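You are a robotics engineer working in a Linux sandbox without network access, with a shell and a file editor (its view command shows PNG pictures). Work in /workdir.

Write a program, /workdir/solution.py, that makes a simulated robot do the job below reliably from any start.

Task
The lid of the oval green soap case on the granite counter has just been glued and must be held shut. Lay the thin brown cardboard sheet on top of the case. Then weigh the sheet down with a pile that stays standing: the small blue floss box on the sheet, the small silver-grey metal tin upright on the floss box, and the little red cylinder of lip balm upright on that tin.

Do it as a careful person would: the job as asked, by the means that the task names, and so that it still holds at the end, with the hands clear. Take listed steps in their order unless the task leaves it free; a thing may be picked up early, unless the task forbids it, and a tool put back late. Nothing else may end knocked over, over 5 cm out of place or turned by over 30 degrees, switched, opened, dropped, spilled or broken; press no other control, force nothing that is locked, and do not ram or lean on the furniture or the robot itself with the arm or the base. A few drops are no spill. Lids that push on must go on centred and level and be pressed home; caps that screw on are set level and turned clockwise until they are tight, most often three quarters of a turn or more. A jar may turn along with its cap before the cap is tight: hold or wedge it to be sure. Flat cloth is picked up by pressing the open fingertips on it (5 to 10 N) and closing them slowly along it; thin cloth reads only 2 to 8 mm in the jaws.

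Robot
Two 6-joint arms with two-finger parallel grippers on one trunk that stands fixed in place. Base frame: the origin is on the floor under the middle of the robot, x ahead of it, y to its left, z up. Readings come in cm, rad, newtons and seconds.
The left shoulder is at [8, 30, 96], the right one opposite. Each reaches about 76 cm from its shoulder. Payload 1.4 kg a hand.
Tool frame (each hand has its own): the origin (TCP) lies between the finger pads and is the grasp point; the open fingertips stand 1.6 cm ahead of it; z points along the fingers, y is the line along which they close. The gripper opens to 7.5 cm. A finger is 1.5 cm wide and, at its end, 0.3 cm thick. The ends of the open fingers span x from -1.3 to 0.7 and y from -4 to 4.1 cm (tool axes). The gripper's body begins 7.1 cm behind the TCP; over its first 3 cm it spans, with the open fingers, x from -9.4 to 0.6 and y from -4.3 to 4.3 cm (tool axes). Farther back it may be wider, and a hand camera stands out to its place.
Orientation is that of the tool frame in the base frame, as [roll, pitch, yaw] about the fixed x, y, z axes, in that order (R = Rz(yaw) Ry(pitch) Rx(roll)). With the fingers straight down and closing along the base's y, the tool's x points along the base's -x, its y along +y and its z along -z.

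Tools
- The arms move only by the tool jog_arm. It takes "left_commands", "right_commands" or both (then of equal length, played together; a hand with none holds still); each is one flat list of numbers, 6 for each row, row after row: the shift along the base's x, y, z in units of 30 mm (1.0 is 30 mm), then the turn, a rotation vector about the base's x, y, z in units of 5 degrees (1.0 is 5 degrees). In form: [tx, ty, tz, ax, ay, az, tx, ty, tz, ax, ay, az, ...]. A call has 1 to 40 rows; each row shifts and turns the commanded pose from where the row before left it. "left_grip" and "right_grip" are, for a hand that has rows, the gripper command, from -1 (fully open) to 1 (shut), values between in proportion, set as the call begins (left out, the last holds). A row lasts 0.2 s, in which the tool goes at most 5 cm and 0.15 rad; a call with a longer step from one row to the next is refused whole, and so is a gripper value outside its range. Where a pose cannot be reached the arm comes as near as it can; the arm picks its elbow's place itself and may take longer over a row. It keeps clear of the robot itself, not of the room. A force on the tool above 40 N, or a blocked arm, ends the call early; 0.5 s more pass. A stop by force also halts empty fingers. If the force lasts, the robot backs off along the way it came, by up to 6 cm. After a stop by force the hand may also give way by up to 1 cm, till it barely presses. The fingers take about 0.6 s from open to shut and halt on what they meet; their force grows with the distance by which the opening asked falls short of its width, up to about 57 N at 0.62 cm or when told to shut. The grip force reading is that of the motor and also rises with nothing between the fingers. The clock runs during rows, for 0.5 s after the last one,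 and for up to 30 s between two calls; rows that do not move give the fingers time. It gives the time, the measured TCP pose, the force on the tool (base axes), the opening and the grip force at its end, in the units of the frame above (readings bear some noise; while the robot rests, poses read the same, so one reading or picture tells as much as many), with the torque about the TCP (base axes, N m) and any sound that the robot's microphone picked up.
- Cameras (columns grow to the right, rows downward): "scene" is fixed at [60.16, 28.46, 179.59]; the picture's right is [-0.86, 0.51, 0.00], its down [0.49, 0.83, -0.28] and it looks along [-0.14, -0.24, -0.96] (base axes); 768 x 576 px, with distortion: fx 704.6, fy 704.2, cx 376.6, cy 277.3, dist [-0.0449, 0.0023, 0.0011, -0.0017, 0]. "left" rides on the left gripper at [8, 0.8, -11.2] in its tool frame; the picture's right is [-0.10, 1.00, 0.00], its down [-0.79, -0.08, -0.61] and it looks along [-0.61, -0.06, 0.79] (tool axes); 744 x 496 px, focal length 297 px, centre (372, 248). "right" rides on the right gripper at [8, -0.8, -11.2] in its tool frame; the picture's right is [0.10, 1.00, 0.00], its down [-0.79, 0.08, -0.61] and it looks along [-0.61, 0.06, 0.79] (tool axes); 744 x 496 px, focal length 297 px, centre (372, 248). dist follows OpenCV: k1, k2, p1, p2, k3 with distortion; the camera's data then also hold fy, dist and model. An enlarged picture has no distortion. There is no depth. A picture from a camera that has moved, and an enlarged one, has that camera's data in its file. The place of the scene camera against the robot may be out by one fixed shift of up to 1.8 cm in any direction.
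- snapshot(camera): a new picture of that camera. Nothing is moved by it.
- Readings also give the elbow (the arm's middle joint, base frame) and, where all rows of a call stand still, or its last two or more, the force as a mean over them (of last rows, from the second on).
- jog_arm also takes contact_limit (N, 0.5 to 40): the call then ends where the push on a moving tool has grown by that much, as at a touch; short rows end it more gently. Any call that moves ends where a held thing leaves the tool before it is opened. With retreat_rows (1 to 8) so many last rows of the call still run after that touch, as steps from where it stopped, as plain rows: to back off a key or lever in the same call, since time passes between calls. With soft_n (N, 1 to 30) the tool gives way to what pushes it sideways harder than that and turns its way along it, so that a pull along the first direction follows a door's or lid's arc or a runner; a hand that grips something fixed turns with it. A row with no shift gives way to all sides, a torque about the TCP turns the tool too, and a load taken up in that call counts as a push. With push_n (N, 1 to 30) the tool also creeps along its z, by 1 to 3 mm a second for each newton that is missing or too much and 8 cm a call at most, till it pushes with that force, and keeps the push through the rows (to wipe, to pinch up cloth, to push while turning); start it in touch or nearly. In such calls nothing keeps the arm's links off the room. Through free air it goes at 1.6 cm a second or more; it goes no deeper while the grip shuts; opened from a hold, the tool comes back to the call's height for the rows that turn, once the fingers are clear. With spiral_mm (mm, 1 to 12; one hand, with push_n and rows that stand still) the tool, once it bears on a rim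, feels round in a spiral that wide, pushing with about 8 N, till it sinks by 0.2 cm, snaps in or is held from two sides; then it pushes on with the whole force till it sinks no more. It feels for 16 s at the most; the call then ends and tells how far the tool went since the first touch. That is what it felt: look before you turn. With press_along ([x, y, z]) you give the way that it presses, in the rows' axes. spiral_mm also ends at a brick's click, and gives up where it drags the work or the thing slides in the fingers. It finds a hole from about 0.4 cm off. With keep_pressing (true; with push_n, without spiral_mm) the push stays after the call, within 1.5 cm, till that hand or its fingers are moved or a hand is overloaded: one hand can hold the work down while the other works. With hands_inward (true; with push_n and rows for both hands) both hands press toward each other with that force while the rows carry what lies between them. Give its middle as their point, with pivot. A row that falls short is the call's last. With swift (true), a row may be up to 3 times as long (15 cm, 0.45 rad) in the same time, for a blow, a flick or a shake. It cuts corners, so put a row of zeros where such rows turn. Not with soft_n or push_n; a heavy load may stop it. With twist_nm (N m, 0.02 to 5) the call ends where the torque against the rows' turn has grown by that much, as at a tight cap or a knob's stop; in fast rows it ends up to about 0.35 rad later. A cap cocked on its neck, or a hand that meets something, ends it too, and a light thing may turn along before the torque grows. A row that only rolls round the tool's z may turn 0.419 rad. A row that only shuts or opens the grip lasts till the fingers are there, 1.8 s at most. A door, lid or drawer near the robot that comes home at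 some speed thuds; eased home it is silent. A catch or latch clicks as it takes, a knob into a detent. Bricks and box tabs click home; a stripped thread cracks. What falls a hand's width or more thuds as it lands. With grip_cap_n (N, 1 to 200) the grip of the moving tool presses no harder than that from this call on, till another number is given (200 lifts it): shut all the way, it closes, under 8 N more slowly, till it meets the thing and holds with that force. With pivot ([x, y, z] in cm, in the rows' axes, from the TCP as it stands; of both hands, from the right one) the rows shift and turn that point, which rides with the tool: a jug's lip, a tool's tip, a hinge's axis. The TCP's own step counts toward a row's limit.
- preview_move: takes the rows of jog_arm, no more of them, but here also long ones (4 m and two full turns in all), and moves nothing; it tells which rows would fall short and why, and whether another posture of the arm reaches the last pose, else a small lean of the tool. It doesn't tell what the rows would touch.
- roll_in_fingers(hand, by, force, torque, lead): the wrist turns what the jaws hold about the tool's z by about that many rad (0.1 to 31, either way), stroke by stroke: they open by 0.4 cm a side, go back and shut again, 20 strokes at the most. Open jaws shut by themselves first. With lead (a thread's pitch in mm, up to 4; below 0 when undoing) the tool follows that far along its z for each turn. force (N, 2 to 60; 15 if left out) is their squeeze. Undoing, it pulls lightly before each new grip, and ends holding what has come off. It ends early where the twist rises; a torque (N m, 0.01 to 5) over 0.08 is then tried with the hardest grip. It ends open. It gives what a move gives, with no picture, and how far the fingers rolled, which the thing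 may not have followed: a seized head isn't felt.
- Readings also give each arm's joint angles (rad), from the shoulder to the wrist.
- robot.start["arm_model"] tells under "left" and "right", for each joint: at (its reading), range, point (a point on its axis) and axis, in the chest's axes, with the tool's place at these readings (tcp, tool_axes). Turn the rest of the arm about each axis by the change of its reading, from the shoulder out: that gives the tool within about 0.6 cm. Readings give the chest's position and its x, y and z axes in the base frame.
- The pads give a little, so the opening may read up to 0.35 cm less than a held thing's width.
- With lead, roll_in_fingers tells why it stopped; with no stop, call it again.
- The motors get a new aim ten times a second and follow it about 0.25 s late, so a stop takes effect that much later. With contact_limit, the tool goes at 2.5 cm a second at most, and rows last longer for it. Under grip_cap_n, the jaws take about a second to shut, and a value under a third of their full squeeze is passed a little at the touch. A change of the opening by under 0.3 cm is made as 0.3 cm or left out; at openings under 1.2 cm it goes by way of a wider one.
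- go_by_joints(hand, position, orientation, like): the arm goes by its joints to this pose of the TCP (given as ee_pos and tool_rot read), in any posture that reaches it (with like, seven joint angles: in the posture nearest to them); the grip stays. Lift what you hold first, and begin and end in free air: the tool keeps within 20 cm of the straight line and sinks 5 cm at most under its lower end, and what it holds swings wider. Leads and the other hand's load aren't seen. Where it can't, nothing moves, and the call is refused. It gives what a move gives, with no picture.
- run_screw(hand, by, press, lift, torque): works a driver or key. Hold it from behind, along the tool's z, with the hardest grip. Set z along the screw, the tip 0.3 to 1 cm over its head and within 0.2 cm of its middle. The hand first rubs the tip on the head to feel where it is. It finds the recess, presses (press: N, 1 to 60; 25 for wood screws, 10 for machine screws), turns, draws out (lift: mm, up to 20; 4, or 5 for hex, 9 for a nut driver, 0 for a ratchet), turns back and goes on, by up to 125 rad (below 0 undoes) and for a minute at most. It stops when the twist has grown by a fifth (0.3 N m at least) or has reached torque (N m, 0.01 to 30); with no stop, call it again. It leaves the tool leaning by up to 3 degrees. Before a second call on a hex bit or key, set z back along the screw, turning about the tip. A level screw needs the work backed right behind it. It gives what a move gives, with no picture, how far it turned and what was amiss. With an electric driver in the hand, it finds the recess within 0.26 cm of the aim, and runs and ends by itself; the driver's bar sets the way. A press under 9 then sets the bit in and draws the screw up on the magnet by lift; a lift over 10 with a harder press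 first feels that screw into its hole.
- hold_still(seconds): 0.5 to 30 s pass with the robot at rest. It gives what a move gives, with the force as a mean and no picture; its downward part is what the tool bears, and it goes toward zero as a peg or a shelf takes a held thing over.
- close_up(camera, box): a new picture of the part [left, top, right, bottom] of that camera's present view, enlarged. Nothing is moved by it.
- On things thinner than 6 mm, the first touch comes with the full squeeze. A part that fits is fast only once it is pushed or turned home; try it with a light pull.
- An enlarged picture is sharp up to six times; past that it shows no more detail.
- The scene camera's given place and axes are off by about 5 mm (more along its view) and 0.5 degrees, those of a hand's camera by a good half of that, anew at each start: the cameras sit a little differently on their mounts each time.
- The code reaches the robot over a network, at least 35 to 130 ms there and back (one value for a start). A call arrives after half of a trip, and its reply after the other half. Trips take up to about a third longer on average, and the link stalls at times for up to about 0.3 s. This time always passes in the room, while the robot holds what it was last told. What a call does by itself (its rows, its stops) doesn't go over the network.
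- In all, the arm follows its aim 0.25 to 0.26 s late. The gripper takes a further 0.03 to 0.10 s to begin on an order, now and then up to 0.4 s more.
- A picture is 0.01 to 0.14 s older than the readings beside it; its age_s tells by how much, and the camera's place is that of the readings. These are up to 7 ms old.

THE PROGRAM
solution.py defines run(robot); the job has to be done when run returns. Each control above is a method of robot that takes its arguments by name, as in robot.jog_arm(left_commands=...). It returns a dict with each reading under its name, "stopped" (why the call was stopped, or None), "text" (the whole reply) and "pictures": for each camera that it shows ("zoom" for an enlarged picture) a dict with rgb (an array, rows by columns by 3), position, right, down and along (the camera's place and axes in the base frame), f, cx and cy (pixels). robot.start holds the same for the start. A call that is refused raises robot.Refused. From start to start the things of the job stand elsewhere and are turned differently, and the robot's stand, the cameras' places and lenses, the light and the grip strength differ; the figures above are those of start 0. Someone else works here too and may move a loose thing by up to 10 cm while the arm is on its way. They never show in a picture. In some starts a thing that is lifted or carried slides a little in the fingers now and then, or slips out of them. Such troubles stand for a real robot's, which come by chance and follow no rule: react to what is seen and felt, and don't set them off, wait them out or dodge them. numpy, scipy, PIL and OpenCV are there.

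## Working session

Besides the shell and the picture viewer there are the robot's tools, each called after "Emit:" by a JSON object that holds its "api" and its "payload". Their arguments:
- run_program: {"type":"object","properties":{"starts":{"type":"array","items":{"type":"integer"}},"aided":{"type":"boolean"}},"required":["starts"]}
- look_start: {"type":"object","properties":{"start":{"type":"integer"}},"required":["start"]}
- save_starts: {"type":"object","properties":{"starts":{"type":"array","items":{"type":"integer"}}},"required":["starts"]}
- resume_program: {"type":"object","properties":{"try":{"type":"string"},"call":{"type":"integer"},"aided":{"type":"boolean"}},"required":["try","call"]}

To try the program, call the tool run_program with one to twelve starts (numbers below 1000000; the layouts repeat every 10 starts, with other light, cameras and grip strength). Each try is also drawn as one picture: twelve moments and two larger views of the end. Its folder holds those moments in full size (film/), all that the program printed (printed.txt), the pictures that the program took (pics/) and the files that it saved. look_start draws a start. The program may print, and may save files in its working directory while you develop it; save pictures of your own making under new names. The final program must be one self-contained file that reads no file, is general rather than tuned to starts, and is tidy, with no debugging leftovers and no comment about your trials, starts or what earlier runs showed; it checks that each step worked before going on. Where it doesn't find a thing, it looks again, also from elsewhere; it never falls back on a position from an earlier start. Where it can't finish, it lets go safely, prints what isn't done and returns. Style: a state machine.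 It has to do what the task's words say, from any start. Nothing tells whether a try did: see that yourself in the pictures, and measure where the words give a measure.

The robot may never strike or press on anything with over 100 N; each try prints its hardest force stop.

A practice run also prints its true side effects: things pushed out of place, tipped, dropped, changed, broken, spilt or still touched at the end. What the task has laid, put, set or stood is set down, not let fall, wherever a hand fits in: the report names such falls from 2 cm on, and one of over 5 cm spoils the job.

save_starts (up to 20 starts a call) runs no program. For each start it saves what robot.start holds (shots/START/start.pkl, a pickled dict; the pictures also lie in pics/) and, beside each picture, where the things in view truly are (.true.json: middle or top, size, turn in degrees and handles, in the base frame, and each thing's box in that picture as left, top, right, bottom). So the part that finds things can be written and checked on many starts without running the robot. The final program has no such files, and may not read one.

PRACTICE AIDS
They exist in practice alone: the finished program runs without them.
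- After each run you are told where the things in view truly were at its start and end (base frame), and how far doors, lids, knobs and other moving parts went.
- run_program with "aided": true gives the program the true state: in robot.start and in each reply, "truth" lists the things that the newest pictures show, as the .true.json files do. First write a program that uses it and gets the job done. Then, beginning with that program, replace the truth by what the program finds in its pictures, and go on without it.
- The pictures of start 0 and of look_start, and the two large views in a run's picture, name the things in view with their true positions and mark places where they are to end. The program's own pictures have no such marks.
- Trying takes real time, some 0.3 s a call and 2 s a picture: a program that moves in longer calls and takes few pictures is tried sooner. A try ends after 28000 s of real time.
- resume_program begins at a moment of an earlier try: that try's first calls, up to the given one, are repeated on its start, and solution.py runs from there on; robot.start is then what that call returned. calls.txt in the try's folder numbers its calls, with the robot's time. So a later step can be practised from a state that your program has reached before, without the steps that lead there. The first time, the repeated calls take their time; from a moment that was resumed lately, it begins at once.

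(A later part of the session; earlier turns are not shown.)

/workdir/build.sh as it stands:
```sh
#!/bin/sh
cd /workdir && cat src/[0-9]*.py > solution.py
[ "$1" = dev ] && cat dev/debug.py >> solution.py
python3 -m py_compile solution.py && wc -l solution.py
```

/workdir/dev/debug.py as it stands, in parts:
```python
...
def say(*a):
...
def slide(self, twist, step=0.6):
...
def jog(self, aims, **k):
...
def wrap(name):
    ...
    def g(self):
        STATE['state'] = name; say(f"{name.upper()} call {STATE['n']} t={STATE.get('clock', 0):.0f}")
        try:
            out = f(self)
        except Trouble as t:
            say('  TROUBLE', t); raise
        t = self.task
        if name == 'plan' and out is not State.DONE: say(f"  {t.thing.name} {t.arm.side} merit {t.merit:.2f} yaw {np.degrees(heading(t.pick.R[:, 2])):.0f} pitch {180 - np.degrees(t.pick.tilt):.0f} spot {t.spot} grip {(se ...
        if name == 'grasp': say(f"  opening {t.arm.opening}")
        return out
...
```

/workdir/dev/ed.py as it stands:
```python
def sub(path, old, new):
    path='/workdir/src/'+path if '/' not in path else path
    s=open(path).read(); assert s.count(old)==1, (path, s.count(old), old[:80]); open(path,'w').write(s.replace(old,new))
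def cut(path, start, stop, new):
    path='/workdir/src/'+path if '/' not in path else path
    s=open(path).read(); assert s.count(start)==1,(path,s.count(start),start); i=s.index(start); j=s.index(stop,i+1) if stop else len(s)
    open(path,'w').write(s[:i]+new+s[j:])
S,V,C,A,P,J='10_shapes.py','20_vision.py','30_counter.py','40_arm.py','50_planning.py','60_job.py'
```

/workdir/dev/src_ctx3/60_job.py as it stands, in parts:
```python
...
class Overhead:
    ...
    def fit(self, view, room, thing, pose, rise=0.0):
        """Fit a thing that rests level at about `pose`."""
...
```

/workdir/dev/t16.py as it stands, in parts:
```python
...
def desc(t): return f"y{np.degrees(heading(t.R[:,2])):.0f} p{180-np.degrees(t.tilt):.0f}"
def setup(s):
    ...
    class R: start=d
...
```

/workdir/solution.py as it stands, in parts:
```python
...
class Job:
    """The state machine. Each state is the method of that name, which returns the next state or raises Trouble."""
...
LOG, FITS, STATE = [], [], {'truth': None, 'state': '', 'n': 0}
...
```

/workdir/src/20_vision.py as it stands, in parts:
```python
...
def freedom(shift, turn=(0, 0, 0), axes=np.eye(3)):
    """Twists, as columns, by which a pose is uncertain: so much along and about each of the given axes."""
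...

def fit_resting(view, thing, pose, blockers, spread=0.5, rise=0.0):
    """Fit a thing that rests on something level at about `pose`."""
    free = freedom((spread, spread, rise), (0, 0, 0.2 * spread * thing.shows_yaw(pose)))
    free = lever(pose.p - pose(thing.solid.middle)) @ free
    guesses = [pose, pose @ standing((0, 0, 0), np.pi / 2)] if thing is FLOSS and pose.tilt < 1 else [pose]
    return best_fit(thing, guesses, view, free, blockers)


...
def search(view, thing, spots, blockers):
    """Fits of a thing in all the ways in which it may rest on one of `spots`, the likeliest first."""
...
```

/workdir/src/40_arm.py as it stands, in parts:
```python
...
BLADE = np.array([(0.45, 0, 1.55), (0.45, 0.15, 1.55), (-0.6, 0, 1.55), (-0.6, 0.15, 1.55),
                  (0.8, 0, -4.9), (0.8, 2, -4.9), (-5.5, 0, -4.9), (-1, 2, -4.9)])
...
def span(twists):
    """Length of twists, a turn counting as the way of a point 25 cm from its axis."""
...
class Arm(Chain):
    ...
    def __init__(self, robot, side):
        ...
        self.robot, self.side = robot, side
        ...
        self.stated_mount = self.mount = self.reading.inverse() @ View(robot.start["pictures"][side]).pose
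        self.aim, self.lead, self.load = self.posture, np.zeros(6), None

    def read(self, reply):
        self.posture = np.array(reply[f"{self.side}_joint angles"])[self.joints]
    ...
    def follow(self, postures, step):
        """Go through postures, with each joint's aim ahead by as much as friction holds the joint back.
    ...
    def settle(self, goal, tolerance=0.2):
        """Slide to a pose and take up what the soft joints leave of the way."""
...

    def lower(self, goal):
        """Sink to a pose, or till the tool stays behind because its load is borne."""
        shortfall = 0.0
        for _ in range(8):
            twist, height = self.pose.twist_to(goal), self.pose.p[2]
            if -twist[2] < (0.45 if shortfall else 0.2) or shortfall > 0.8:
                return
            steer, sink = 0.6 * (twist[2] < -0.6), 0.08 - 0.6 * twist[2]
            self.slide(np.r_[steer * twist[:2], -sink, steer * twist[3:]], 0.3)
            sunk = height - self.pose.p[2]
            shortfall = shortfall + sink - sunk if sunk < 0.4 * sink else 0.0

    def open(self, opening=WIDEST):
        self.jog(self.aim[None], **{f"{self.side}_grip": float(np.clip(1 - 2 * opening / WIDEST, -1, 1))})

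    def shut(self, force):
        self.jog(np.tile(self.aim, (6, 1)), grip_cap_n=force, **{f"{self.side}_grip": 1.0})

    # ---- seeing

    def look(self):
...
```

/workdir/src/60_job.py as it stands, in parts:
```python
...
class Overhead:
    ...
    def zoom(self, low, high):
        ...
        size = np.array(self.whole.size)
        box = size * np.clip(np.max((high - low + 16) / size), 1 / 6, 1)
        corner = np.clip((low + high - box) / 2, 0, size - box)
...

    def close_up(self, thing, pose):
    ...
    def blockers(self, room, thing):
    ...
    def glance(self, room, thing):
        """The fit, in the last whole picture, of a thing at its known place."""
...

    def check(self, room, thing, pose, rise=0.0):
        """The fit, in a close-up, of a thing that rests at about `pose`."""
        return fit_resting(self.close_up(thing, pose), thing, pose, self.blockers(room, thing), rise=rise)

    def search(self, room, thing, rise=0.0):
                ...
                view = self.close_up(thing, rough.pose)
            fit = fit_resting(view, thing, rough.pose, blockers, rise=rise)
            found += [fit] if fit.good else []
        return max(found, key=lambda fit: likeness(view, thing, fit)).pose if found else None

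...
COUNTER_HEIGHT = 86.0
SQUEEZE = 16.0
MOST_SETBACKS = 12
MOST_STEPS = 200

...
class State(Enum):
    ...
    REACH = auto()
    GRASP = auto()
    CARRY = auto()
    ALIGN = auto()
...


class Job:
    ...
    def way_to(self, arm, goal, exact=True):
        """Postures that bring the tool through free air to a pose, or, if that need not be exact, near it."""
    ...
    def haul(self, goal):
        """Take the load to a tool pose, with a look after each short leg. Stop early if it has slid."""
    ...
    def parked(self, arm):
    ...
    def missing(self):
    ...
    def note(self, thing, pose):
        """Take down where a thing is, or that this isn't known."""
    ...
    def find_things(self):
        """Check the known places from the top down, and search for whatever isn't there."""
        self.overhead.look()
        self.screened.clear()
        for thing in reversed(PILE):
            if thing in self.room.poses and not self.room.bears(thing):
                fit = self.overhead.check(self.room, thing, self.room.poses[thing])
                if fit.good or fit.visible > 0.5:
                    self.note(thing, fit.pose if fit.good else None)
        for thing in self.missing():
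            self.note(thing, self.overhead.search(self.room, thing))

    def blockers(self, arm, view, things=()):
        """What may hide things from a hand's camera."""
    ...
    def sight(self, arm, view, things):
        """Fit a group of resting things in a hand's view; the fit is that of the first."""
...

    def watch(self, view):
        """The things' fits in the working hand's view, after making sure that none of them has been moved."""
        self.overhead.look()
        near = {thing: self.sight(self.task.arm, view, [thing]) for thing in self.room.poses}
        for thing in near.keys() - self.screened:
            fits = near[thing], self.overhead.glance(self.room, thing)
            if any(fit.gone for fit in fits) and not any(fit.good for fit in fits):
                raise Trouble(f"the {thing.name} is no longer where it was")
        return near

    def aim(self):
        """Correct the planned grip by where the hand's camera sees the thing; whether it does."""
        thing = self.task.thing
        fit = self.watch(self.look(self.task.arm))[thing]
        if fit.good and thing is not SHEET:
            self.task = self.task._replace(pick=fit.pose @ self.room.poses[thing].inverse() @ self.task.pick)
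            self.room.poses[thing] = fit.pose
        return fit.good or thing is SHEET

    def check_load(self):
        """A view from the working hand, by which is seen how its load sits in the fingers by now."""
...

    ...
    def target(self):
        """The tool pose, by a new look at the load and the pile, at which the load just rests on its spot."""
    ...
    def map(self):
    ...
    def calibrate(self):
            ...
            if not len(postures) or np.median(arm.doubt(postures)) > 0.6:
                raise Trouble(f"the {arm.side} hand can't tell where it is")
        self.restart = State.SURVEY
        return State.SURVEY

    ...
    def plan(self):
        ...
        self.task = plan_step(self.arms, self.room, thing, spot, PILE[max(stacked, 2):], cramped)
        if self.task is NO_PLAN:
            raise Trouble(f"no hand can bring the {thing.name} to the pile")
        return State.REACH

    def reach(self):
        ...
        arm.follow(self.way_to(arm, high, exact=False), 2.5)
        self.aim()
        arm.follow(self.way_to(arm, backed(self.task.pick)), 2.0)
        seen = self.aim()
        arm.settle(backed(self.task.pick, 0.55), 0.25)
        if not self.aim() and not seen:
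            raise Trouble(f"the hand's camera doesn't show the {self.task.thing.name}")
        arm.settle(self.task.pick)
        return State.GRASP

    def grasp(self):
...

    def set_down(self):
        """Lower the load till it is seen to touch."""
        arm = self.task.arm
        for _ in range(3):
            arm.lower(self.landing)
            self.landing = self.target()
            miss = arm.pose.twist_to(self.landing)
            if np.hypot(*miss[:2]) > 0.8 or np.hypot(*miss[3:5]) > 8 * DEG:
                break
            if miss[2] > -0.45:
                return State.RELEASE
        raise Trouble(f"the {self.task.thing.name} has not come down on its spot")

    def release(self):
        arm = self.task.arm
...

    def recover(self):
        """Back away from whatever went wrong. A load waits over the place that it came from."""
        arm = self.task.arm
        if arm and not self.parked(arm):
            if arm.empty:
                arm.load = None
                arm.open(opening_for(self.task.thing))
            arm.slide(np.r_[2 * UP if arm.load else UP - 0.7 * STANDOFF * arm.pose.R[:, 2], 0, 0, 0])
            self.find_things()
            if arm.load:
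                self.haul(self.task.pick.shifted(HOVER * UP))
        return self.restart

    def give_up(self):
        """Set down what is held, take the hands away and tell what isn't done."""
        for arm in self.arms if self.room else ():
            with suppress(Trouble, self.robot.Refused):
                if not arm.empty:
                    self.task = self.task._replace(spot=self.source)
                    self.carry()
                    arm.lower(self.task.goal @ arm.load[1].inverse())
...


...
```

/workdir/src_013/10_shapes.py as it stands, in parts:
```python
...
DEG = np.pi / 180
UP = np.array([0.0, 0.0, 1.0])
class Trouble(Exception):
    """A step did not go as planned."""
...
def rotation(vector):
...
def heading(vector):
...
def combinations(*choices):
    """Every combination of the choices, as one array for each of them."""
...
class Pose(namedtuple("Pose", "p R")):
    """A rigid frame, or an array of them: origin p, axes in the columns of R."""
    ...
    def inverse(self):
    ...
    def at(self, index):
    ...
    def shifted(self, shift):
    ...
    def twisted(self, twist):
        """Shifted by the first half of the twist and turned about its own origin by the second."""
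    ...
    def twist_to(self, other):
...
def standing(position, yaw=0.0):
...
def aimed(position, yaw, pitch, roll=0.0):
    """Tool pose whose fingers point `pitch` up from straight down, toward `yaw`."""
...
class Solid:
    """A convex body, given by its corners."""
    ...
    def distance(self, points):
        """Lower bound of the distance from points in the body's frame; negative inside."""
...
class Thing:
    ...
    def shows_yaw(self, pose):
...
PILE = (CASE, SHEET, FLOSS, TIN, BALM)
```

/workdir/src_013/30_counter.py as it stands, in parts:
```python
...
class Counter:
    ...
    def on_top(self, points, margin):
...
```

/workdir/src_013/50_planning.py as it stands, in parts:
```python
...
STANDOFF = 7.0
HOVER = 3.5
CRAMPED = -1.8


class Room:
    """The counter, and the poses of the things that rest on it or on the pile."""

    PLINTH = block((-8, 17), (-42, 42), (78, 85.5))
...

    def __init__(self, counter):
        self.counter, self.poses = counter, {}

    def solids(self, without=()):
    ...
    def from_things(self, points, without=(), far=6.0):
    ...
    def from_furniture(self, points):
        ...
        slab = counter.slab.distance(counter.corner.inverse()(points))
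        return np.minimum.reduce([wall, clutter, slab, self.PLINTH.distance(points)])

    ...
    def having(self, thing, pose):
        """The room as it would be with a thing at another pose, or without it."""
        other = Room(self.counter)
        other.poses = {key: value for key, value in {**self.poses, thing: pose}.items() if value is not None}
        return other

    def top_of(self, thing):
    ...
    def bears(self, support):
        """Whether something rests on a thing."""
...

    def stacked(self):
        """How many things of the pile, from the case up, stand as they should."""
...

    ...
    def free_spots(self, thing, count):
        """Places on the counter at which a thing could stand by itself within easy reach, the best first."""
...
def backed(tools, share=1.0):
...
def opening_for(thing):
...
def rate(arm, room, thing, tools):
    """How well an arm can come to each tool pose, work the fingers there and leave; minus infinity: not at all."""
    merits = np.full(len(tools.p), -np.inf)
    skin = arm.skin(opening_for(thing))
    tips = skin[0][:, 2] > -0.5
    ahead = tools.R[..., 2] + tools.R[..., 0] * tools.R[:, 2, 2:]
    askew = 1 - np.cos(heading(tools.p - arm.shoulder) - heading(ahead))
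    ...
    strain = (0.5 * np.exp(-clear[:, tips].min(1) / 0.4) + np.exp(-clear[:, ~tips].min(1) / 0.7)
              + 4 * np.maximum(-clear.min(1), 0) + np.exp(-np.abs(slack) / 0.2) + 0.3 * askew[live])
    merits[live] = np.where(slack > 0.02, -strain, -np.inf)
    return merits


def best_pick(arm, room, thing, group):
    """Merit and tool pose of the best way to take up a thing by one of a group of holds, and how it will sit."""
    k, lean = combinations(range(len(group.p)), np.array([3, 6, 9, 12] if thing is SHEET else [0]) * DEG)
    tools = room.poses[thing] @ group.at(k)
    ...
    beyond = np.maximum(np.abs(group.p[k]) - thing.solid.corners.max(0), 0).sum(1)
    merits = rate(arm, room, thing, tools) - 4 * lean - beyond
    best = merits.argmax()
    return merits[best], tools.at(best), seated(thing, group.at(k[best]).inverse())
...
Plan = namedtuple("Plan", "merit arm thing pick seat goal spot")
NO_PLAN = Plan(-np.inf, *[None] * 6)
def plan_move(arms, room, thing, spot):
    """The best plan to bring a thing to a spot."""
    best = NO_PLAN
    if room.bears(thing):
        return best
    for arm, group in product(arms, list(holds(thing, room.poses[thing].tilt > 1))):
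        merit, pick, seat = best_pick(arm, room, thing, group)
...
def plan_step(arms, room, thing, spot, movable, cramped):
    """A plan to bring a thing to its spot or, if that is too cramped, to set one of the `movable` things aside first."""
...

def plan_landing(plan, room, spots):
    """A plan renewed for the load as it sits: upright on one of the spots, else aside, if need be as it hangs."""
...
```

```bash
cd /workdir && cp -r src src_014 && cat > /tmp/e1.py <<'E'
exec(open('/workdir/dev/ed.py').read())
# vision
sub(V,'''    """Fit a thing that rests on something level at about `pose`."""
    free = freedom((spread, spread, rise), (0, 0, 0.2 * spread * thing.shows_yaw(pose)))
''','''    """Fit a thing that rests at about `pose`; the tilt of one that leans is not taken as known."""
    tip = 0.05 * (0.1 < pose.tilt < 1)
    free = freedom((0.5, 0.5, rise + 6 * tip), (tip, tip, 0.1 * thing.shows_yaw(pose)))
''')
sub(V,'def fit_resting(view, thing, pose, blockers, spread=0.5, rise=0.0):','def fit_resting(view, thing, pose, blockers, rise=0.0):')
# arm
sub(A,'''        self.aim, self.lead, self.load = self.posture, np.zeros(6), None
''','''        self.aim, self.lead, self.load = self.posture, np.zeros(6), None
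        self.mishaps = []
''')
cut(A,'    def lower(self, goal):','    def open(self','''    def lower(self, goal):
        """Sink to a pose, or till the tool stays behind because it is borne, and leave no push. Whether it is borne."""
        shortfall, unpressed = 0.0, (self.aim, self.lead)
        for _ in range(8):
            twist, height = self.pose.twist_to(goal), self.pose.p[2]
            if -twist[2] < (0.45 if shortfall else 0.2) or shortfall > 0.8:
                break
            steer, sink = 0.6 * (twist[2] < -0.6), min(1.2, 0.08 - 0.6 * twist[2])
            self.slide(np.r_[steer * twist[:2], -sink, steer * twist[3:]], 0.3)
            sunk = height - self.pose.p[2]
            if sunk < 0.4 * sink:
                shortfall += sink - sunk
            else:
                shortfall, unpressed = 0.0, (self.aim, self.lead)
        if shortfall:
            aim, self.lead = unpressed
            self.jog(aim[None])
        return shortfall > 0.8

''')
# planning
sub(P,'''CRAMPED = -1.8
''','''JUT = 2.8
CRAMPED = -1.8
''')
sub(P,'''    """The counter, and the poses of the things that rest on it or on the pile."""
''','''    """The counter, the robot's base, and the poses of the things that rest on the counter or on the pile."""
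''')
sub(P,'''        self.counter, self.poses = counter, {}
''','''        self.counter, self.base, self.poses = counter, np.zeros(3), {}
''')
sub(P,'self.PLINTH.distance(points)])','self.PLINTH.distance(points - self.base)])')
sub(P,'        other = Room(self.counter)\n','        other = copy.copy(self)\n')
sub(P,'''    def stacked(self):''','''    def flattened(self, pose):
        return standing(np.r_[pose.p[:2], self.counter.z], heading(pose.R[:, 0]))

    def leaning(self, pose):
        """The pose of a sheet that lies at about `pose` with a part of it on the case."""
        flat = self.flattened(pose)
        props = (flat.inverse() @ self.poses[CASE])(CASE.solid.corners)
        props = props[np.all(np.abs(props[:, :2]) < SHEET.size[:2] / 2, axis=1)]
        planes = Solid(np.r_[props, SHEET.solid.corners * [1, 1, 0], [-UP]]).planes
        plane = max(planes[planes[:, 2] > 0.1], key=lambda plane: plane[3] / plane[2])
        return flat @ Pose(-plane[3] / plane[2] * UP, rotation(np.cross(UP, plane[:3])))

    def stacked(self):''')
sub(P,'''              + 4 * np.maximum(-clear.min(1), 0) + np.exp(-np.abs(slack) / 0.2) + 0.3 * askew[live])
''','''              + 4 * np.maximum(-clear.min(1), 0) + np.exp(-np.abs(slack) / 0.2) + 0.3 * askew[live]
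              + sum(np.exp(-span(tools.twist_to(mishap)) / 5) for mishap in arm.mishaps))
''')
sub(P,'''    """How well an arm can come to each tool pose, work the fingers there and leave; minus infinity: not at all."""
''','''    """How well an arm can come to each tool pose, work the fingers there and leave; minus infinity: not at all.

    Poses that are like one at which something went wrong count for less.
    """
''')
sub(P,'np.array([3, 6, 9, 12] if thing is SHEET else [0]) * DEG)','np.array([3, 6, 9, 12, 15] if thing is SHEET else [0]) * DEG)')
sub(P,'''    merits = rate(arm, room, thing, tools) - 4 * lean - beyond
''','''    merits = rate(arm, room, thing, tools) - 4 * lean - (lean > 13 * DEG) - beyond
''')
sub(P,'''def plan_landing(plan, room, spots):''','''def best_drag(arm, room, goal):
    """A plan, without a spot, to set the fingertips on the sheet and draw it over the counter into the pose `goal`."""
    pose = room.poses[SHEET]
    xs, ys, swings, pitches = combinations((-5, 0, 5), (-2.5, 0, 2.5), np.arange(-60, 61, 20), (20, 35, 50))
    touches = pose(np.c_[xs, ys, np.full(len(xs), SHEET.size[2])])
    tools = aimed(touches, heading(touches - arm.shoulder) + swings * DEG, pitches * DEG)
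    tools = tools.shifted(1.2 * UP - BLADE[0, 2] * tools.R[..., 2])
    seats = tools.inverse() @ room.flattened(pose)
    tips = np.array([(0, side * opening_for(SHEET) / 2, BLADE[0, 2]) for side in (1, -1)])
    on_sheet = np.all(np.abs(seats.inverse()(tips)[..., :2]) < SHEET.size[:2] / 2 - 1, axis=(1, 2))
    on_counter = room.counter.on_top((goal @ seats.inverse())(tips), 1.2).all(1)
    merits = (rate(arm, room, SHEET, tools) + rate(arm, room, SHEET, goal @ seats.inverse())
              - 0.1 * np.hypot(xs, ys) - 0.5 * (touches[:, 2] - room.counter.z))
    merits[~(on_sheet & on_counter)] = -np.inf
    best = merits.argmax()
    return Plan(merits[best], arm, SHEET, tools.at(best), seats.at(best), goal, None)


def plan_drag(arms, room, spot):
    """The best plan to make the sheet jut out over the counter's front edge, from where a hand can bring it to a spot."""
    best, flat = NO_PLAN, room.flattened(room.poses[SHEET])
    turns = round(heading(flat.R[:, 0]) / (90 * DEG))
    for aside in () if room.bears(SHEET) else (0, -2, 2, -4.5, 4.5, -8, 8):
        place = room.counter.front + SHEET.size[turns % 2] / 2 - JUT, flat.p[1] + aside, room.counter.z
        goal = standing(place, turns * 90 * DEG)
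        way = flat.twisted(np.outer(np.linspace(0, 1, 12), flat.twist_to(goal)))
        clear = room.from_things(way(SHEET.solid.skin) + UP, [SHEET]).min(1)
        drag = max((best_drag(arm, room, goal) for arm in arms), key=lambda plan: plan.merit)
        merit = drag.merit - 0.1 * abs(aside) + 2 * np.minimum(clear - 0.8, 0).mean() + 2 * min(clear[-1] - 0.5, 0)
        if merit > best.merit and clear.min() > min(clear[0], 0) - 0.4:
            merit += plan_move(arms, room.having(SHEET, goal), SHEET, spot).merit
            best = drag._replace(merit=merit) if merit > best.merit else best
    return best


def plan_landing(plan, room, spots):''')
# job
sub(J,'1 / 6, 1)','0.4, 1)')
sub(J,'''    def check(self, room, thing, pose, rise=0.0):
        """The fit, in a close-up, of a thing that rests at about `pose`."""
        return fit_resting(self.close_up(thing, pose), thing, pose, self.blockers(room, thing), rise=rise)
''','''    def check(self, room, thing):
        """The fit, in a new close-up, of a thing at its known place."""
        pose = room.poses[thing]
        return fit_resting(self.close_up(thing, pose), thing, pose, self.blockers(room, thing))
''')
sub(J,'''            fit = fit_resting(view, thing, rough.pose, blockers, rise=rise)
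            found += [fit] if fit.good else []
''','''            fits = [fit_resting(view, thing, rough.pose, blockers, rise)]
            for _ in range(2 if thing is SHEET and CASE in room.poses else 0):
                fits.append(fit_resting(view, thing, room.leaning(fits[-1].pose), blockers))
            found += [fit for fit in fits if fit.good]
''')
sub(J,'''    GRASP = auto()
''','''    DRAG = auto()
    GRASP = auto()
''')
sub(J,'''        """Check the known places from the top down, and search for whatever isn't there."""''',
'''        """Check the known places from the top down, and search for whatever isn't there.

        The sheet is searched for at once, since it may cover the case.
        """''')
sub(J,'''                fit = self.overhead.check(self.room, thing, self.room.poses[thing])
                if fit.good or fit.visible > 0.5:
                    self.note(thing, fit.pose if fit.good else None)
''','''                fit = self.overhead.check(self.room, thing)
                if fit.good or fit.visible > 0.5:
                    self.note(thing, fit.pose if fit.good else None)
            if thing is SHEET and thing in self.missing():
                self.note(thing, self.overhead.search(self.room, thing))
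''')
cut(J,'    def watch(self, view):','    def check_load(self):','''    def watch(self, view):
        """The things' fits in the working hand's view and from above, after making sure that none has been moved."""
        self.overhead.look()
        fits = {thing: (self.sight(self.task.arm, view, [thing]), self.overhead.glance(self.room, thing))
                for thing in self.room.poses}
        for thing in fits.keys() - self.screened:
            if any(fit.gone for fit in fits[thing]) and not any(fit.good for fit in fits[thing]):
                raise Trouble(f"the {thing.name} is no longer where it was")
        return fits

    def aim(self):
        """Correct the planned grip by where the hand's camera sees the thing. Whether any camera sees it."""
        thing = self.task.thing
        near, above = self.watch(self.look(self.task.arm))[thing]
        if near.good and thing is not SHEET:
            self.task = self.task._replace(pick=near.pose @ self.room.poses[thing].inverse() @ self.task.pick)
            self.room.poses[thing] = near.pose
        return near.good or above.good

''')
sub(J,'''                raise Trouble(f"the {arm.side} hand can't tell where it is")
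''','''                raise Trouble(f"the {arm.side} hand can't tell where it is")
        self.room.base = np.mean([arm.errors[:3] for arm in self.arms], axis=0)
''')
sub(J,'''        if self.task is NO_PLAN:
            raise''','''        if self.task is NO_PLAN and thing is SHEET:
            self.task = plan_drag(self.arms, self.room, spot)
        if self.task is NO_PLAN:
            raise''')
sub(J,'''        self.aim()
        arm.follow(self.way_to(arm, backed(self.task.pick)), 2.0)
        seen = self.aim()
''','''        seen = self.aim()
        arm.follow(self.way_to(arm, backed(self.task.pick)), 2.0)
        seen |= self.aim()
''')
sub(J,'''            raise Trouble(f"the hand's camera doesn't show the {self.task.thing.name}")
        arm.settle(self.task.pick)
        return State.GRASP
''','''            raise Trouble(f"no camera shows the {self.task.thing.name}")
        arm.settle(self.task.pick)
        return State.DRAG if self.task.spot is None else State.GRASP

    def drag(self):
        """Press the fingertips lightly on the sheet and draw it to the counter's edge."""
        arm = self.task.arm
        self.aim()
        if not arm.lower(self.task.pick.shifted(-4 * UP)):
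            raise Trouble("the fingertips don't meet the cardboard sheet")
        arm.slide(np.r_[-PRESS * UP, 0, 0, 0], 0.3)
        for _ in range(2):
            arm.slide(arm.pose.twist_to(self.task.goal @ self.task.seat.inverse()) * [1, 1, 0, 0, 0, 1])
        arm.slide(np.r_[PRESS * UP, 0, 0, 0], 0.3)
        arm.settle(arm.pose.shifted(HOVER * UP), 0.6)
        self.note(SHEET, self.task.goal)
        return State.SURVEY
''')
sub(J,'''SQUEEZE = 16.0
''','''SQUEEZE = 16.0
PRESS = 1.8
''')
cut(J,'    def set_down(self):','    def release(self):','''    def set_down(self):
        """Lower the load till it is seen to touch, or is felt to and is seen to be close."""
        arm = self.task.arm
        for _ in range(2):
            borne = arm.lower(self.landing)
            self.landing = self.target()
            miss = arm.pose.twist_to(self.landing)
            if np.hypot(*miss[:2]) > 0.8 or np.hypot(*miss[3:5]) > 8 * DEG:
                break
            if miss[2] > (-1.0 if borne else -0.45):
                return State.RELEASE
        raise Trouble(f"the {self.task.thing.name} has not come down on its spot")

''')
cut(J,'    def recover(self):','    def give_up(self):','''    def recover(self):
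        """Back away from whatever went wrong. A load waits over the place that it came from."""
        task, arm = self.task, self.task.arm
        if not arm or self.parked(arm):
            return self.restart
        if arm.empty:
            arm.load = None
            arm.mishaps.append(task.pick)
            arm.open(opening_for(task.thing))
            arm.slide(np.r_[UP - 0.7 * STANDOFF * arm.pose.R[:, 2], 0, 0, 0])
            self.find_things()
        else:
            arm.mishaps.append(task.goal @ task.seat.inverse())
            with suppress(Trouble):
                arm.settle(arm.pose.shifted(2 * UP), 0.6)
            self.find_things()
            self.haul(task.pick.shifted(HOVER * UP))
        return self.restart

''')
sub('/workdir/dev/debug.py',"        if name == 'grasp': say","        if name == 'calibrate': say('  base', self.room.base, [a.errors[:3] for a in self.arms], [self.room.poses[CASE](CASE.solid.middle) - t['centre'] for t in self.robot.start.get('truth') or [] if t['name'] == 'soap box'])\n        if name == 'grasp': say")
E
python3 /tmp/e1.py && ./build.sh dev && cat > dev/t29.py <<'E'
exec(open('/workdir/dev/t16.py').read())
rng=np.random.default_rng(int(sys.argv[1]))
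for s in map(int,sys.argv[2:]):
    arms,room,S=setup(s); spot=room.top_of(CASE)
    while True:
        d=np.r_[rng.uniform(.5,8),rng.uniform(-6,6),0]; p=standing(room.poses[SHEET].p+d,heading(room.poses[SHEET].R[:,0])+rng.uniform(-.4,.4))
        if room.from_things(p(SHEET.solid.skin)+.1*UP,[SHEET,CASE]).min()>0: break
    p=room.leaning(p); room.poses[SHEET]=p; t0=time.time()
    a=plan_step(arms,room,SHEET,spot,PILE[2:],-np.inf); t1=time.time(); b=plan_drag(arms,room,spot)
    print(s,d[:2],f"yaw {np.degrees(heading(p.R[:,0]))%180:.0f} tilt {np.degrees(p.tilt):.0f} z {p.p[2]-86:.1f} | direct {a.merit:.1f} {a.thing and a.thing.name} {t1-t0:.0f}s | drag {b.merit:.1f}", *(() if b is NO_PLAN else (b.arm.side,desc(b.pick),b.seat.inverse().p,b.goal.p[:2]-S[:2])),f"{time.time()-t1:.0f}s")
E
(python3 dev/t29.py 0 0 1 2 3 4 5 6 7 8 9 > /tmp/a.txt &  python3 dev/t29.py 1 0 1 2 3 4 5 6 7 8 9 > /tmp/b.txt; wait); cat /tmp/a.txt /tmp/b.txt
```

```text
1885 solution.py
0 [ 5.3 -2.8] yaw 69 tilt 25 z 2.4 | direct -2.8 cardboard sheet 3s | drag -5.3 left y-28 p50 [-0.2 -1.3  4.9] [-0.8 -2.8] 60s
1 [ 6.9 -5.6] yaw 101 tilt 18 z 1.7 | direct -2.7 cardboard sheet 1s | drag -2.4 left y-1 p35 [-0.2 -1.   4.5] [-0.8 -7.6] 54s
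2 [ 2.7 -0.9] yaw 68 tilt 0 z 0.0 | direct -2.1 cardboard sheet 4s | drag -2.6 left y-33 p35 [-0.2 -0.9  2.9] [-0.8 -0.9] 53s
3 [ 5.1 -1.4] yaw 113 tilt 0 z 0.0 | direct -inf None 2s | drag -2.3 left y13 p35 [-0.2 -0.9  2.9] [-0.8 -1.4] 51s
4 [ 5.7 -1.3] yaw 73 tilt 19 z 1.8 | direct -inf None 5s | drag -3.2 left y-15 p50 [ 0.  -1.3  4.4] [-0.8 -1.3] 50s
5 [ 5.  -1.9] yaw 85 tilt 0 z 0.0 | direct -inf None 2s | drag -2.4 left y-11 p35 [-0.1 -0.9  2.9] [-0.8 -6.4] 47s
6 [ 7.2 -3.3] yaw 95 tilt 16 z 2.9 | direct -1.9 cardboard sheet 2s | drag -6.3 right y24 p50 [-4.6 -1.2  4.4] [-0.8 -7.8] 51s
7 [2.3 4.5] yaw 70 tilt 0 z 0.0 | direct -2.0 cardboard sheet 4s | drag -inf 8s
8 [ 3.  -4.2] yaw 88 tilt 13 z 1.2 | direct -inf None 3s | drag -2.4 left y-4 p50 [-0.  -1.3  3.8] [-0.8 -8.7] 63s
9 [ 6.5 -3.2] yaw 69 tilt 13 z 1.2 | direct -inf None 4s | drag -2.6 left y-28 p50 [-0.2 -1.3  3.8] [-0.8 -3.2] 57s
0 [ 7.6 -2.3] yaw 85 tilt 18 z 3.2 | direct -5.8 cardboard sheet 2s | drag -6.7 left y-3 p50 [-4.9 -1.3  4.8] [-0.8 -2.3] 70s
1 [ 6.7 -1.1] yaw 92 tilt 0 z 0.0 | direct -inf None 3s | drag -2.0 left y-16 p35 [-0.3 -0.8  2.9] [-0.8 -1.1] 42s
2 [3.  3.5] yaw 81 tilt 0 z 0.0 | direct -inf None 3s | drag -inf 8s
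3 [ 3.9 -4.4] yaw 86 tilt 0 z 0.0 | direct -inf None 2s | drag -2.0 right y18 p35 [ 0.3 -0.8  2.9] [-0.8 -8.9] 73s
4 [ 2.  -2.9] yaw 101 tilt 13 z 1.2 | direct -6.2 cardboard sheet 1s | drag -2.3 left y2 p35 [-0.1 -1.   4. ] [-0.8 -7.4] 57s
5 [ 2.6 -4.1] yaw 112 tilt 0 z 0.0 | direct -2.6 cardboard sheet 3s | drag -2.1 right y43 p35 [ 0.3 -0.8  2.9] [-0.8 -8.6] 50s
6 [ 4.4 -4.6] yaw 95 tilt 21 z 2.4 | direct -1.7 cardboard sheet 2s | drag -5.2 left y-14 p50 [-0.4 -1.3  5. ] [-0.8 -6.6] 57s
7 [ 4.9 -2.9] yaw 105 tilt 16 z 2.1 | direct -2.6 cardboard sheet 2s | drag -3.7 left y-4 p35 [-0.3 -1.   4.9] [-0.8 -7.4] 58s
8 [4.3 0.1] yaw 101 tilt 13 z 2.2 | direct -inf None 4s | drag -4.7 left y1 p50 [-0.3 -1.2  4.8] [-0.8 -7.9] 49s
9 [ 6.4 -3.7] yaw 104 tilt 21 z 2.2 | direct -inf None 5s | drag -4.1 right y28 p50 [ 0.3 -1.3  4.8] [-0.8 -8.2] 50s
```

```bash
cd /workdir && ls -d src* && wc -l solution.py && grep -n "def plan_drag" -A18 src/50_planning.py && grep -n "def plan_step" -A16 src/50_planning.py
```

```text
src
src_013
src_014
1885 solution.py
310:def plan_drag(arms, room, spot):
311-    """The best plan to make the sheet jut out over the counter's front edge, from where a hand can bring it to a spot."""
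312-    best, flat = NO_PLAN, room.flattened(room.poses[SHEET])
313-    turns = round(heading(flat.R[:, 0]) / (90 * DEG))
314-    for aside in () if room.bears(SHEET) else (0, -2, 2, -4.5, 4.5, -8, 8):
315-        place = room.counter.front + SHEET.size[turns % 2] / 2 - JUT, flat.p[1] + aside, room.counter.z
316-        goal = standing(place, turns * 90 * DEG)
317-        way = flat.twisted(np.outer(np.linspace(0, 1, 12), flat.twist_to(goal)))
318-        clear = room.from_things(way(SHEET.solid.skin) + UP, [SHEET]).min(1)
319-        drag = max((best_drag(arm, room, goal) for arm in arms), key=lambda plan: plan.merit)
320-        merit = drag.merit - 0.1 * abs(aside) + 2 * np.minimum(clear - 0.8, 0).mean() + 2 * min(clear[-1] - 0.5, 0)
321-        if merit > best.merit and clear.min() > min(clear[0], 0) - 0.4:
322-            merit += plan_move(arms, room.having(SHEET, goal), SHEET, spot).merit
323-            best = drag._replace(merit=merit) if merit > best.merit else best
324-    return best
325-
326-
327-def plan_landing(plan, room, spots):
328-    """A plan renewed for the load as it sits: upright on one of the spots, else aside, if need be as it hangs."""
277:def plan_step(arms, room, thing, spot, movable, cramped):
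278-    """A plan to bring a thing to its spot or, if that is too cramped, to set one of the `movable` things aside first."""
279-    chosen = plan_move(arms, room, thing, spot)
280-    best = chosen.merit
281-    for mover in movable if best <= cramped else ():
282-        if mover is thing or plan_move(arms, room.having(mover, None), thing, spot).merit > best + 0.6:
283-            for aside in room.free_spots(mover, 8):
284-                first = plan_move(arms, room, mover, aside)
285-                if 0.5 * first.merit - 0.6 > best:
286-                    merit = 0.5 * first.merit + plan_move(arms, room.having(mover, first.goal), thing, spot).merit - 0.4
287-                    if merit > best:
288-                        best, chosen = merit, first
289-    return chosen
290-
291-
292-def best_drag(arm, room, goal):
293-    """A plan, without a spot, to set the fingertips on the sheet and draw it over the counter into the pose `goal`."""
```

```bash
cd /workdir && cat > /tmp/e2.py <<'E'
exec(open('/workdir/dev/ed.py').read())
cut(P,'def plan_step(','def best_drag(','')
sub(P,'np.arange(-60, 61, 20), (20, 35, 50))','np.arange(-40, 41, 20), (25, 40))')
cut(P,'def plan_drag(','def plan_landing(','''def plan_drag(arms, room, spot):
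    """A plan to make the sheet jut out over the counter's front edge, from where a hand can bring it to a spot."""
    flat, goals = room.flattened(room.poses[SHEET]), []
    turns = round(heading(flat.R[:, 0]) / (90 * DEG))
    for aside in (0, -2, 2, -4.5, 4.5, -8, 8):
        place = room.counter.front + SHEET.size[turns % 2] / 2 - JUT, flat.p[1] + aside, room.counter.z
        goal = standing(place, turns * 90 * DEG)
        way = flat.twisted(np.outer(np.linspace(0, 1, 12), flat.twist_to(goal)))
        clear = room.from_things(way(SHEET.solid.skin) + UP, [SHEET]).min(1)
        if clear.min() > min(clear[0], 0) - 0.4 and clear[-1] > 0 and place[1] > room.counter.right + 6:
            goals.append((np.minimum(clear, 1.5).mean() + min(clear[-1], 1.5) - 0.2 * abs(aside), goal))
    for _, goal in sorted(goals, key=lambda pair: -pair[0])[:3]:
        drag = max((best_drag(arm, room, goal) for arm in arms), key=lambda plan: plan.merit)
        merit = 0.3 * drag.merit + plan_move(arms, room.having(SHEET, goal), SHEET, spot).merit - 0.5
        if merit > -np.inf:
            return drag._replace(merit=merit)
    return NO_PLAN


def plan_fetch(arms, room, thing, spot):
    """The best plan to bring a thing to a spot or, for a sheet that is hard to get hold of, to drag it first."""
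    plans = [plan_move(arms, room, thing, spot)]
    if thing is SHEET and plans[0].merit < -3.5:
        plans.append(plan_drag(arms, room, spot))
    return max(plans, key=lambda plan: plan.merit)


def plan_step(arms, room, thing, spot, movable, cramped):
    """A plan to fetch a thing or, if that is too cramped, to set one of the `movable` things aside first."""
    chosen = NO_PLAN if room.bears(thing) else plan_fetch(arms, room, thing, spot)
    best = chosen.merit
    for mover in movable if best <= cramped else ():
        without = room if mover is thing else room.having(mover, None)
        if room.bears(mover) or without.bears(thing):
            continue
        if mover is thing or plan_fetch(arms, without, thing, spot).merit > best + 0.6:
            for aside in room.free_spots(mover, 8):
                first = plan_move(arms, room, mover, aside)
                if 0.5 * first.merit - 0.6 > best:
                    second = plan_fetch(arms, room.having(mover, first.goal), thing, spot)
                    if 0.5 * first.merit + second.merit - 0.4 > best:
                        best, chosen = 0.5 * first.merit + second.merit - 0.4, first
    return chosen


''')
sub(P,'''    if room.bears(thing):
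        return best
''','')
sub(J,'''        if self.task is NO_PLAN and thing is SHEET:
            self.task = plan_drag(self.arms, self.room, spot)
''','')
E
python3 /tmp/e2.py && sed -i 's/; t1=time.time(); b=plan_drag(arms,room,spot)/; t1=time.time(); b=a if a.spot is None else NO_PLAN/' dev/t29.py && ./build.sh dev && (python3 dev/t29.py 0 0 1 2 3 4 5 6 7 8 9 > /tmp/a.txt &  python3 dev/t29.py 1 0 1 2 3 4 5 6 7 8 9 > /tmp/b.txt; wait); cat /tmp/a.txt /tmp/b.txt | cut -c1-130
```

```text
1894 solution.py
0 [ 5.3 -2.8] yaw 69 tilt 25 z 2.4 | direct -2.8 cardboard sheet 2s | drag -inf 0s
1 [ 6.9 -5.6] yaw 101 tilt 18 z 1.7 | direct -2.7 cardboard sheet 2s | drag -inf 0s
2 [ 2.7 -0.9] yaw 68 tilt 0 z 0.0 | direct -2.1 cardboard sheet 4s | drag -inf 0s
3 [ 5.1 -1.4] yaw 113 tilt 0 z 0.0 | direct -2.4 cardboard sheet 10s | drag -2.4 right y40 p40 [ 0.3 -1.   2.8] [-0.8 -1.4] 0s
4 [ 5.7 -1.3] yaw 73 tilt 19 z 1.8 | direct -2.4 cardboard sheet 11s | drag -2.4 left y-15 p40 [ 0.  -1.1  4.6] [-0.8 -1.3] 0s
5 [ 5.  -1.9] yaw 85 tilt 0 z 0.0 | direct -3.0 cardboard sheet 9s | drag -3.0 left y-11 p25 [-0.1 -0.7  3. ] [-0.8 -1.9] 0s
6 [ 7.2 -3.3] yaw 95 tilt 16 z 2.9 | direct -1.9 cardboard sheet 3s | drag -inf 0s
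7 [2.3 4.5] yaw 70 tilt 0 z 0.0 | direct -2.0 cardboard sheet 4s | drag -inf 0s
8 [ 3.  -4.2] yaw 88 tilt 13 z 1.2 | direct -2.2 cardboard sheet 11s | drag -2.2 left y-4 p40 [-0.  -1.1  4. ] [-0.8 -4.2] 0s
9 [ 6.5 -3.2] yaw 69 tilt 13 z 1.2 | direct -2.7 cardboard sheet 15s | drag -2.7 left y-24 p40 [-5.1 -1.1  4. ] [-0.8 -3.2] 0s
0 [ 7.6 -2.3] yaw 85 tilt 18 z 3.2 | direct -2.8 cardboard sheet 13s | drag -2.8 left y-23 p40 [-5.3 -1.   5. ] [-0.8 -2.3] 0s
1 [ 6.7 -1.1] yaw 92 tilt 0 z 0.0 | direct -2.2 cardboard sheet 9s | drag -2.2 left y-16 p25 [-0.2 -0.6  3. ] [-0.8 -3.1] 0s
2 [3.  3.5] yaw 81 tilt 0 z 0.0 | direct -0.1 lip balm 105s | drag -inf 0s
3 [ 3.9 -4.4] yaw 86 tilt 0 z 0.0 | direct -2.5 cardboard sheet 6s | drag -2.5 right y18 p40 [ 0.4 -0.9  2.8] [-0.8 -4.4] 0s
4 [ 2.  -2.9] yaw 101 tilt 13 z 1.2 | direct -2.2 cardboard sheet 6s | drag -2.2 left y2 p40 [-0.2 -1.1  4. ] [-0.8 -2.9] 0s
5 [ 2.6 -4.1] yaw 112 tilt 0 z 0.0 | direct -2.6 cardboard sheet 2s | drag -inf 0s
6 [ 4.4 -4.6] yaw 95 tilt 21 z 2.4 | direct -1.7 cardboard sheet 1s | drag -inf 0s
7 [ 4.9 -2.9] yaw 105 tilt 16 z 2.1 | direct -2.6 cardboard sheet 1s | drag -inf 0s
8 [4.3 0.1] yaw 101 tilt 13 z 2.2 | direct -2.4 cardboard sheet 6s | drag -2.4 left y1 p40 [-0.2 -1.1  5. ] [-0.8 -1.9] 0s
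9 [ 6.4 -3.7] yaw 104 tilt 21 z 2.2 | direct -2.7 cardboard sheet 8s | drag -2.7 left y-5 p40 [-5.3 -1.1  4.9] [-0.8 -3.7] 0s
```

```bash
cd /workdir && cat > dev/hook_sheet.py <<'E'

# ======== dev hook: let go of the sheet part way, once
_carry = Job.carry
def carry(self):
    if self.task.thing is SHEET and not STATE.get('hooked'):
        STATE['hooked'] = True; arm = self.task.arm
        rng = np.random.default_rng(int(abs(self.room.counter.front) * 1000))
        d = np.r_[rng.uniform(4, 7), rng.uniform(-4, 0), 3.0]; say('  !! HOOK', d)
        arm.slide(np.r_[0, 0, 2.5, 0, 0, 0]); arm.settle(arm.pose.shifted(d * [1, 1, 0]), 0.6)
        arm.open(); arm.load = None
        raise Trouble('hook let go')
    return _carry(self)
Job.carry = carry
E
./build.sh dev && cat dev/hook_sheet.py >> solution.py && python3 -m py_compile solution.py
```

```text
1894 solution.py
```

Emit:
{"api": "run_program", "payload": {"starts": [105,109,3], "aided": true}}

```text
start 105: the program ran to its end; ended at 714 s after 448 calls; force stops 0; side effects: small tin tipped; small tin was dropped, not set down; picture: runs/015_start105/film.png
truly, at the start (base frame, cm): cardboard sheet middle [40.5, 8.2, 86.2], turned -90.0 degrees; soap box middle [58.2, -1.0, 88.0], turned -17.0 degrees; floss box middle [43.9, 36.0, 87.5], turned 164.0 degrees; small tin middle [46.8, 26.3, 89.5], turned -129.0 degrees; lip balm middle [44.0, 19.1, 89.0], turned -90.0 degrees; body lotion bottle middle [45.0, 46.0, 93.3], turned -40.0 degrees; body lotion pump middle [44.7, 45.6, 103.0], slid to -0.0 (shut 0.0, open 1.3); hand wash bottle middle [52.5, 46.2, 91.8], turned -10.0 degrees; hand wash pump middle [52.4, 45.9, 100.0], slid to -0.0 (shut 0.0, open 1.3); lid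 middle [59.5, -55.2, 77.7], turned -100.0 degrees; soap tub middle [63.5, 43.6, 89.0], turned -90.0 degrees; round soap cake middle [63.5, 43.6, 90.5], turned -90.0 degrees; stand mirror glass middle [51.5, -47.5, 58.5], turned to 0.0 degrees (shut -30.0, open 45.0); cleaning alcohol bottle middle [59.5, -55.2, 64.4], turned -100.0 degrees; stand mirror middle [51.3, -47.5, 54.3], turned -82.0 degrees; rag middle [81.8, -30.8, 78.6], its own corners [[81.1, -25.6, 76.6], [88.7, -28.6, 76.6], [78.6, -38.5, 78.6], [83.2, -34.3, 77.3]], 38% lying open
truly, at the end (base frame, cm): cardboard sheet middle [58.2, -0.8, 90.2], turned -38.0 degrees; soap box middle [58.2, -1.0, 88.0], turned -17.0 degrees; floss box middle [58.2, -1.0, 91.9], turned 147.0 degrees; small tin middle [67.6, 26.3, 76.6], turned -96.0 degrees; lip balm middle [44.0, 19.2, 89.0], turned -89.0 degrees; body lotion pump middle [44.7, 45.6, 103.0], slid to -0.0 (shut 0.0, open 1.3); body lotion bottle middle [45.0, 46.0, 93.3], turned -40.0 degrees; hand wash pump middle [52.4, 45.9, 100.0], slid to -0.0 (shut 0.0, open 1.3); hand wash bottle middle [52.5, 46.2, 91.8], turned -10.0 degrees; round soap cake middle [63.5, 43.6, 90.5], turned -90.0 degrees; soap tub middle [63.5, 43.6, 89.0], turned -90.0 degrees
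truly, parts that move: body lotion pump slides from 0 (shut) to 13 (open) mm: -0 at the start, -0 to -0 on the way, -0 at the end; hand wash pump slides from 0 (shut) to 13 (open) mm: -0 at the start, -0 to -0 on the way, -0 at the end; stand mirror glass turns from -30 (shut) to 45 (open) degrees: 0 at the start, 0 to 0 on the way, 0 at the end; washbasin tap turns from 0 (shut) to 120 (open) degrees: 0 at the start, 0 to 0 on the way, 0 at the end
CARRY: hook let go
CARRY: the left arm was stopped: stopped in row 9 (left hand): the held thing left the tool; the commanded pose is now the measured one
REACH: the tin is no longer where it was
REACH: no camera shows the tin
REACH: the tin is no longer where it was
REACH: no camera shows the tin
REACH: no camera shows the tin
REACH: the tin is no longer where it was
REACH: the tin is no longer where it was
REACH: no camera shows the tin
REACH: no camera shows the tin
REACH: no camera shows the tin
Not on the pile: tin, lip balm
stacked 3 setbacks 12 detours 0 calls 448 real 1322s

start 109: the program ran to its end; ended at 572 s after 372 calls; force stops 0; side effects: none; picture: runs/015_start109/film.png
truly, at the start (base frame, cm): cardboard sheet middle [55.5, 3.2, 86.2], turned -90.0 degrees; soap box middle [70.4, -4.5, 88.0], turned -109.0 degrees; floss box middle [60.5, 31.9, 87.5], turned -10.0 degrees; small tin middle [56.3, 21.9, 89.5], turned 6.0 degrees; lip balm middle [59.0, 14.1, 89.0], turned -90.0 degrees; body lotion bottle middle [60.0, 41.0, 93.3], turned -40.0 degrees; body lotion pump middle [59.7, 40.6, 103.0], slid to -0.0 (shut 0.0, open 1.3); hand wash bottle middle [67.5, 41.2, 91.8], turned -10.0 degrees; hand wash pump middle [67.4, 40.9, 100.0], slid to -0.0 (shut 0.0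, open 1.3); soap tub middle [78.5, 38.6, 89.0], turned -90.0 degrees; round soap cake middle [78.5, 38.6, 90.5], turned -90.0 degrees
truly, at the end (base frame, cm): cardboard sheet middle [70.4, -4.4, 90.2], turned -48.0 degrees; soap box middle [70.4, -4.5, 88.0], turned -109.0 degrees; floss box middle [70.4, -4.6, 91.9], turned 21.0 degrees; small tin middle [70.4, -4.9, 96.9], turned -3.0 degrees; lip balm middle [70.3, -4.9, 103.4], turned -98.0 degrees; body lotion pump middle [59.7, 40.6, 103.0], slid to -0.0 (shut 0.0, open 1.3); body lotion bottle middle [60.0, 41.0, 93.3], turned -40.0 degrees; hand wash pump middle [67.4, 40.9, 100.0], slid to -0.0 (shut 0.0, open 1.3); hand wash bottle middle [67.5, 41.2, 91.8], turned -10.0 degrees
truly, parts that move: body lotion pump slides from 0 (shut) to 13 (open) mm: -0 at the start, -0 to -0 on the way, -0 at the end; hand wash pump slides from 0 (shut) to 13 (open) mm: -0 at the start, -0 to -0 on the way, -0 at the end; washbasin tap turns from 0 (shut) to 120 (open) degrees: 0 at the start, 0 to 0 on the way, 0 at the end
CARRY: hook let go
stacked 5 setbacks 1 detours 1 calls 372 real 1029s

start 3: the program ran to its end; ended at 436 s after 319 calls; force stops 0; side effects: none; picture: runs/015_start3/film.png
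truly, at the start (base frame, cm): cardboard sheet middle [45.5, 8.2, 86.2], turned -90.0 degrees; soap box middle [66.1, -0.1, 88.0], turned 157.0 degrees; floss box middle [45.7, 36.5, 87.5], turned 131.0 degrees; small tin middle [56.6, 35.6, 89.5], turned 64.0 degrees; lip balm middle [49.0, 19.1, 89.0], turned -90.0 degrees; body lotion bottle middle [50.0, 46.0, 93.3], turned -40.0 degrees; body lotion pump middle [49.7, 45.6, 103.0], slid to -0.0 (shut 0.0, open 1.3); hand wash bottle middle [57.5, 46.2, 91.8], turned -10.0 degrees; hand wash pump middle [57.4, 45.9, 100.0], slid to -0.0 (shut 0.0, open 1.3); soap tub middle [68.5, 43.6, 89.0], turned -90.0 degrees; round soap cake middle [68.5, 43.6, 90.5], turned -90.0 degrees; lid middle [64.5, -55.2, 77.7], turned -100.0 degrees; stand mirror glass middle [56.5, -47.5, 58.5], turned to 0.0 degrees (shut -30.0, open 45.0); washbasin tap middle [75.7, 43.0, 107.1], turned to 0.0 degrees (shut 0.0, open 120.0); cleaning alcohol bottle middle [64.5, -55.2, 64.4], turned -100.0 degrees; stand mirror middle [56.3, -47.5, 54.3], turned -82.0 degrees
truly, at the end (base frame, cm): cardboard sheet middle [66.4, -0.2, 90.2], turned -49.0 degrees; soap box middle [66.1, -0.1, 88.0], turned 157.0 degrees; floss box middle [65.9, -0.2, 91.9], turned 65.0 degrees; small tin middle [66.1, -0.7, 96.9], turned 1.0 degrees; lip balm middle [66.1, -0.8, 103.4], turned -94.0 degrees; body lotion pump middle [49.7, 45.6, 103.0], slid to -0.0 (shut 0.0, open 1.3); body lotion bottle middle [50.0, 46.0, 93.3], turned -40.0 degrees; hand wash pump middle [57.4, 45.9, 100.0], slid to -0.0 (shut 0.0, open 1.3); hand wash bottle middle [57.5, 46.2, 91.8], turned -10.0 degrees
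truly, parts that move: body lotion pump slides from 0 (shut) to 13 (open) mm: -0 at the start, -0 to -0 on the way, -0 at the end; hand wash pump slides from 0 (shut) to 13 (open) mm: -0 at the start, -0 to -0 on the way, -0 at the end; stand mirror glass turns from -30 (shut) to 45 (open) degrees: 0 at the start, 0 to 0 on the way, 0 at the end; washbasin tap turns from 0 (shut) to 120 (open) degrees: 0 at the start, 0 to 0 on the way, 0 at the end
CARRY: hook let go
REACH: the tin is no longer where it was
stacked 5 setbacks 2 detours 0 calls 319 real 814s
```

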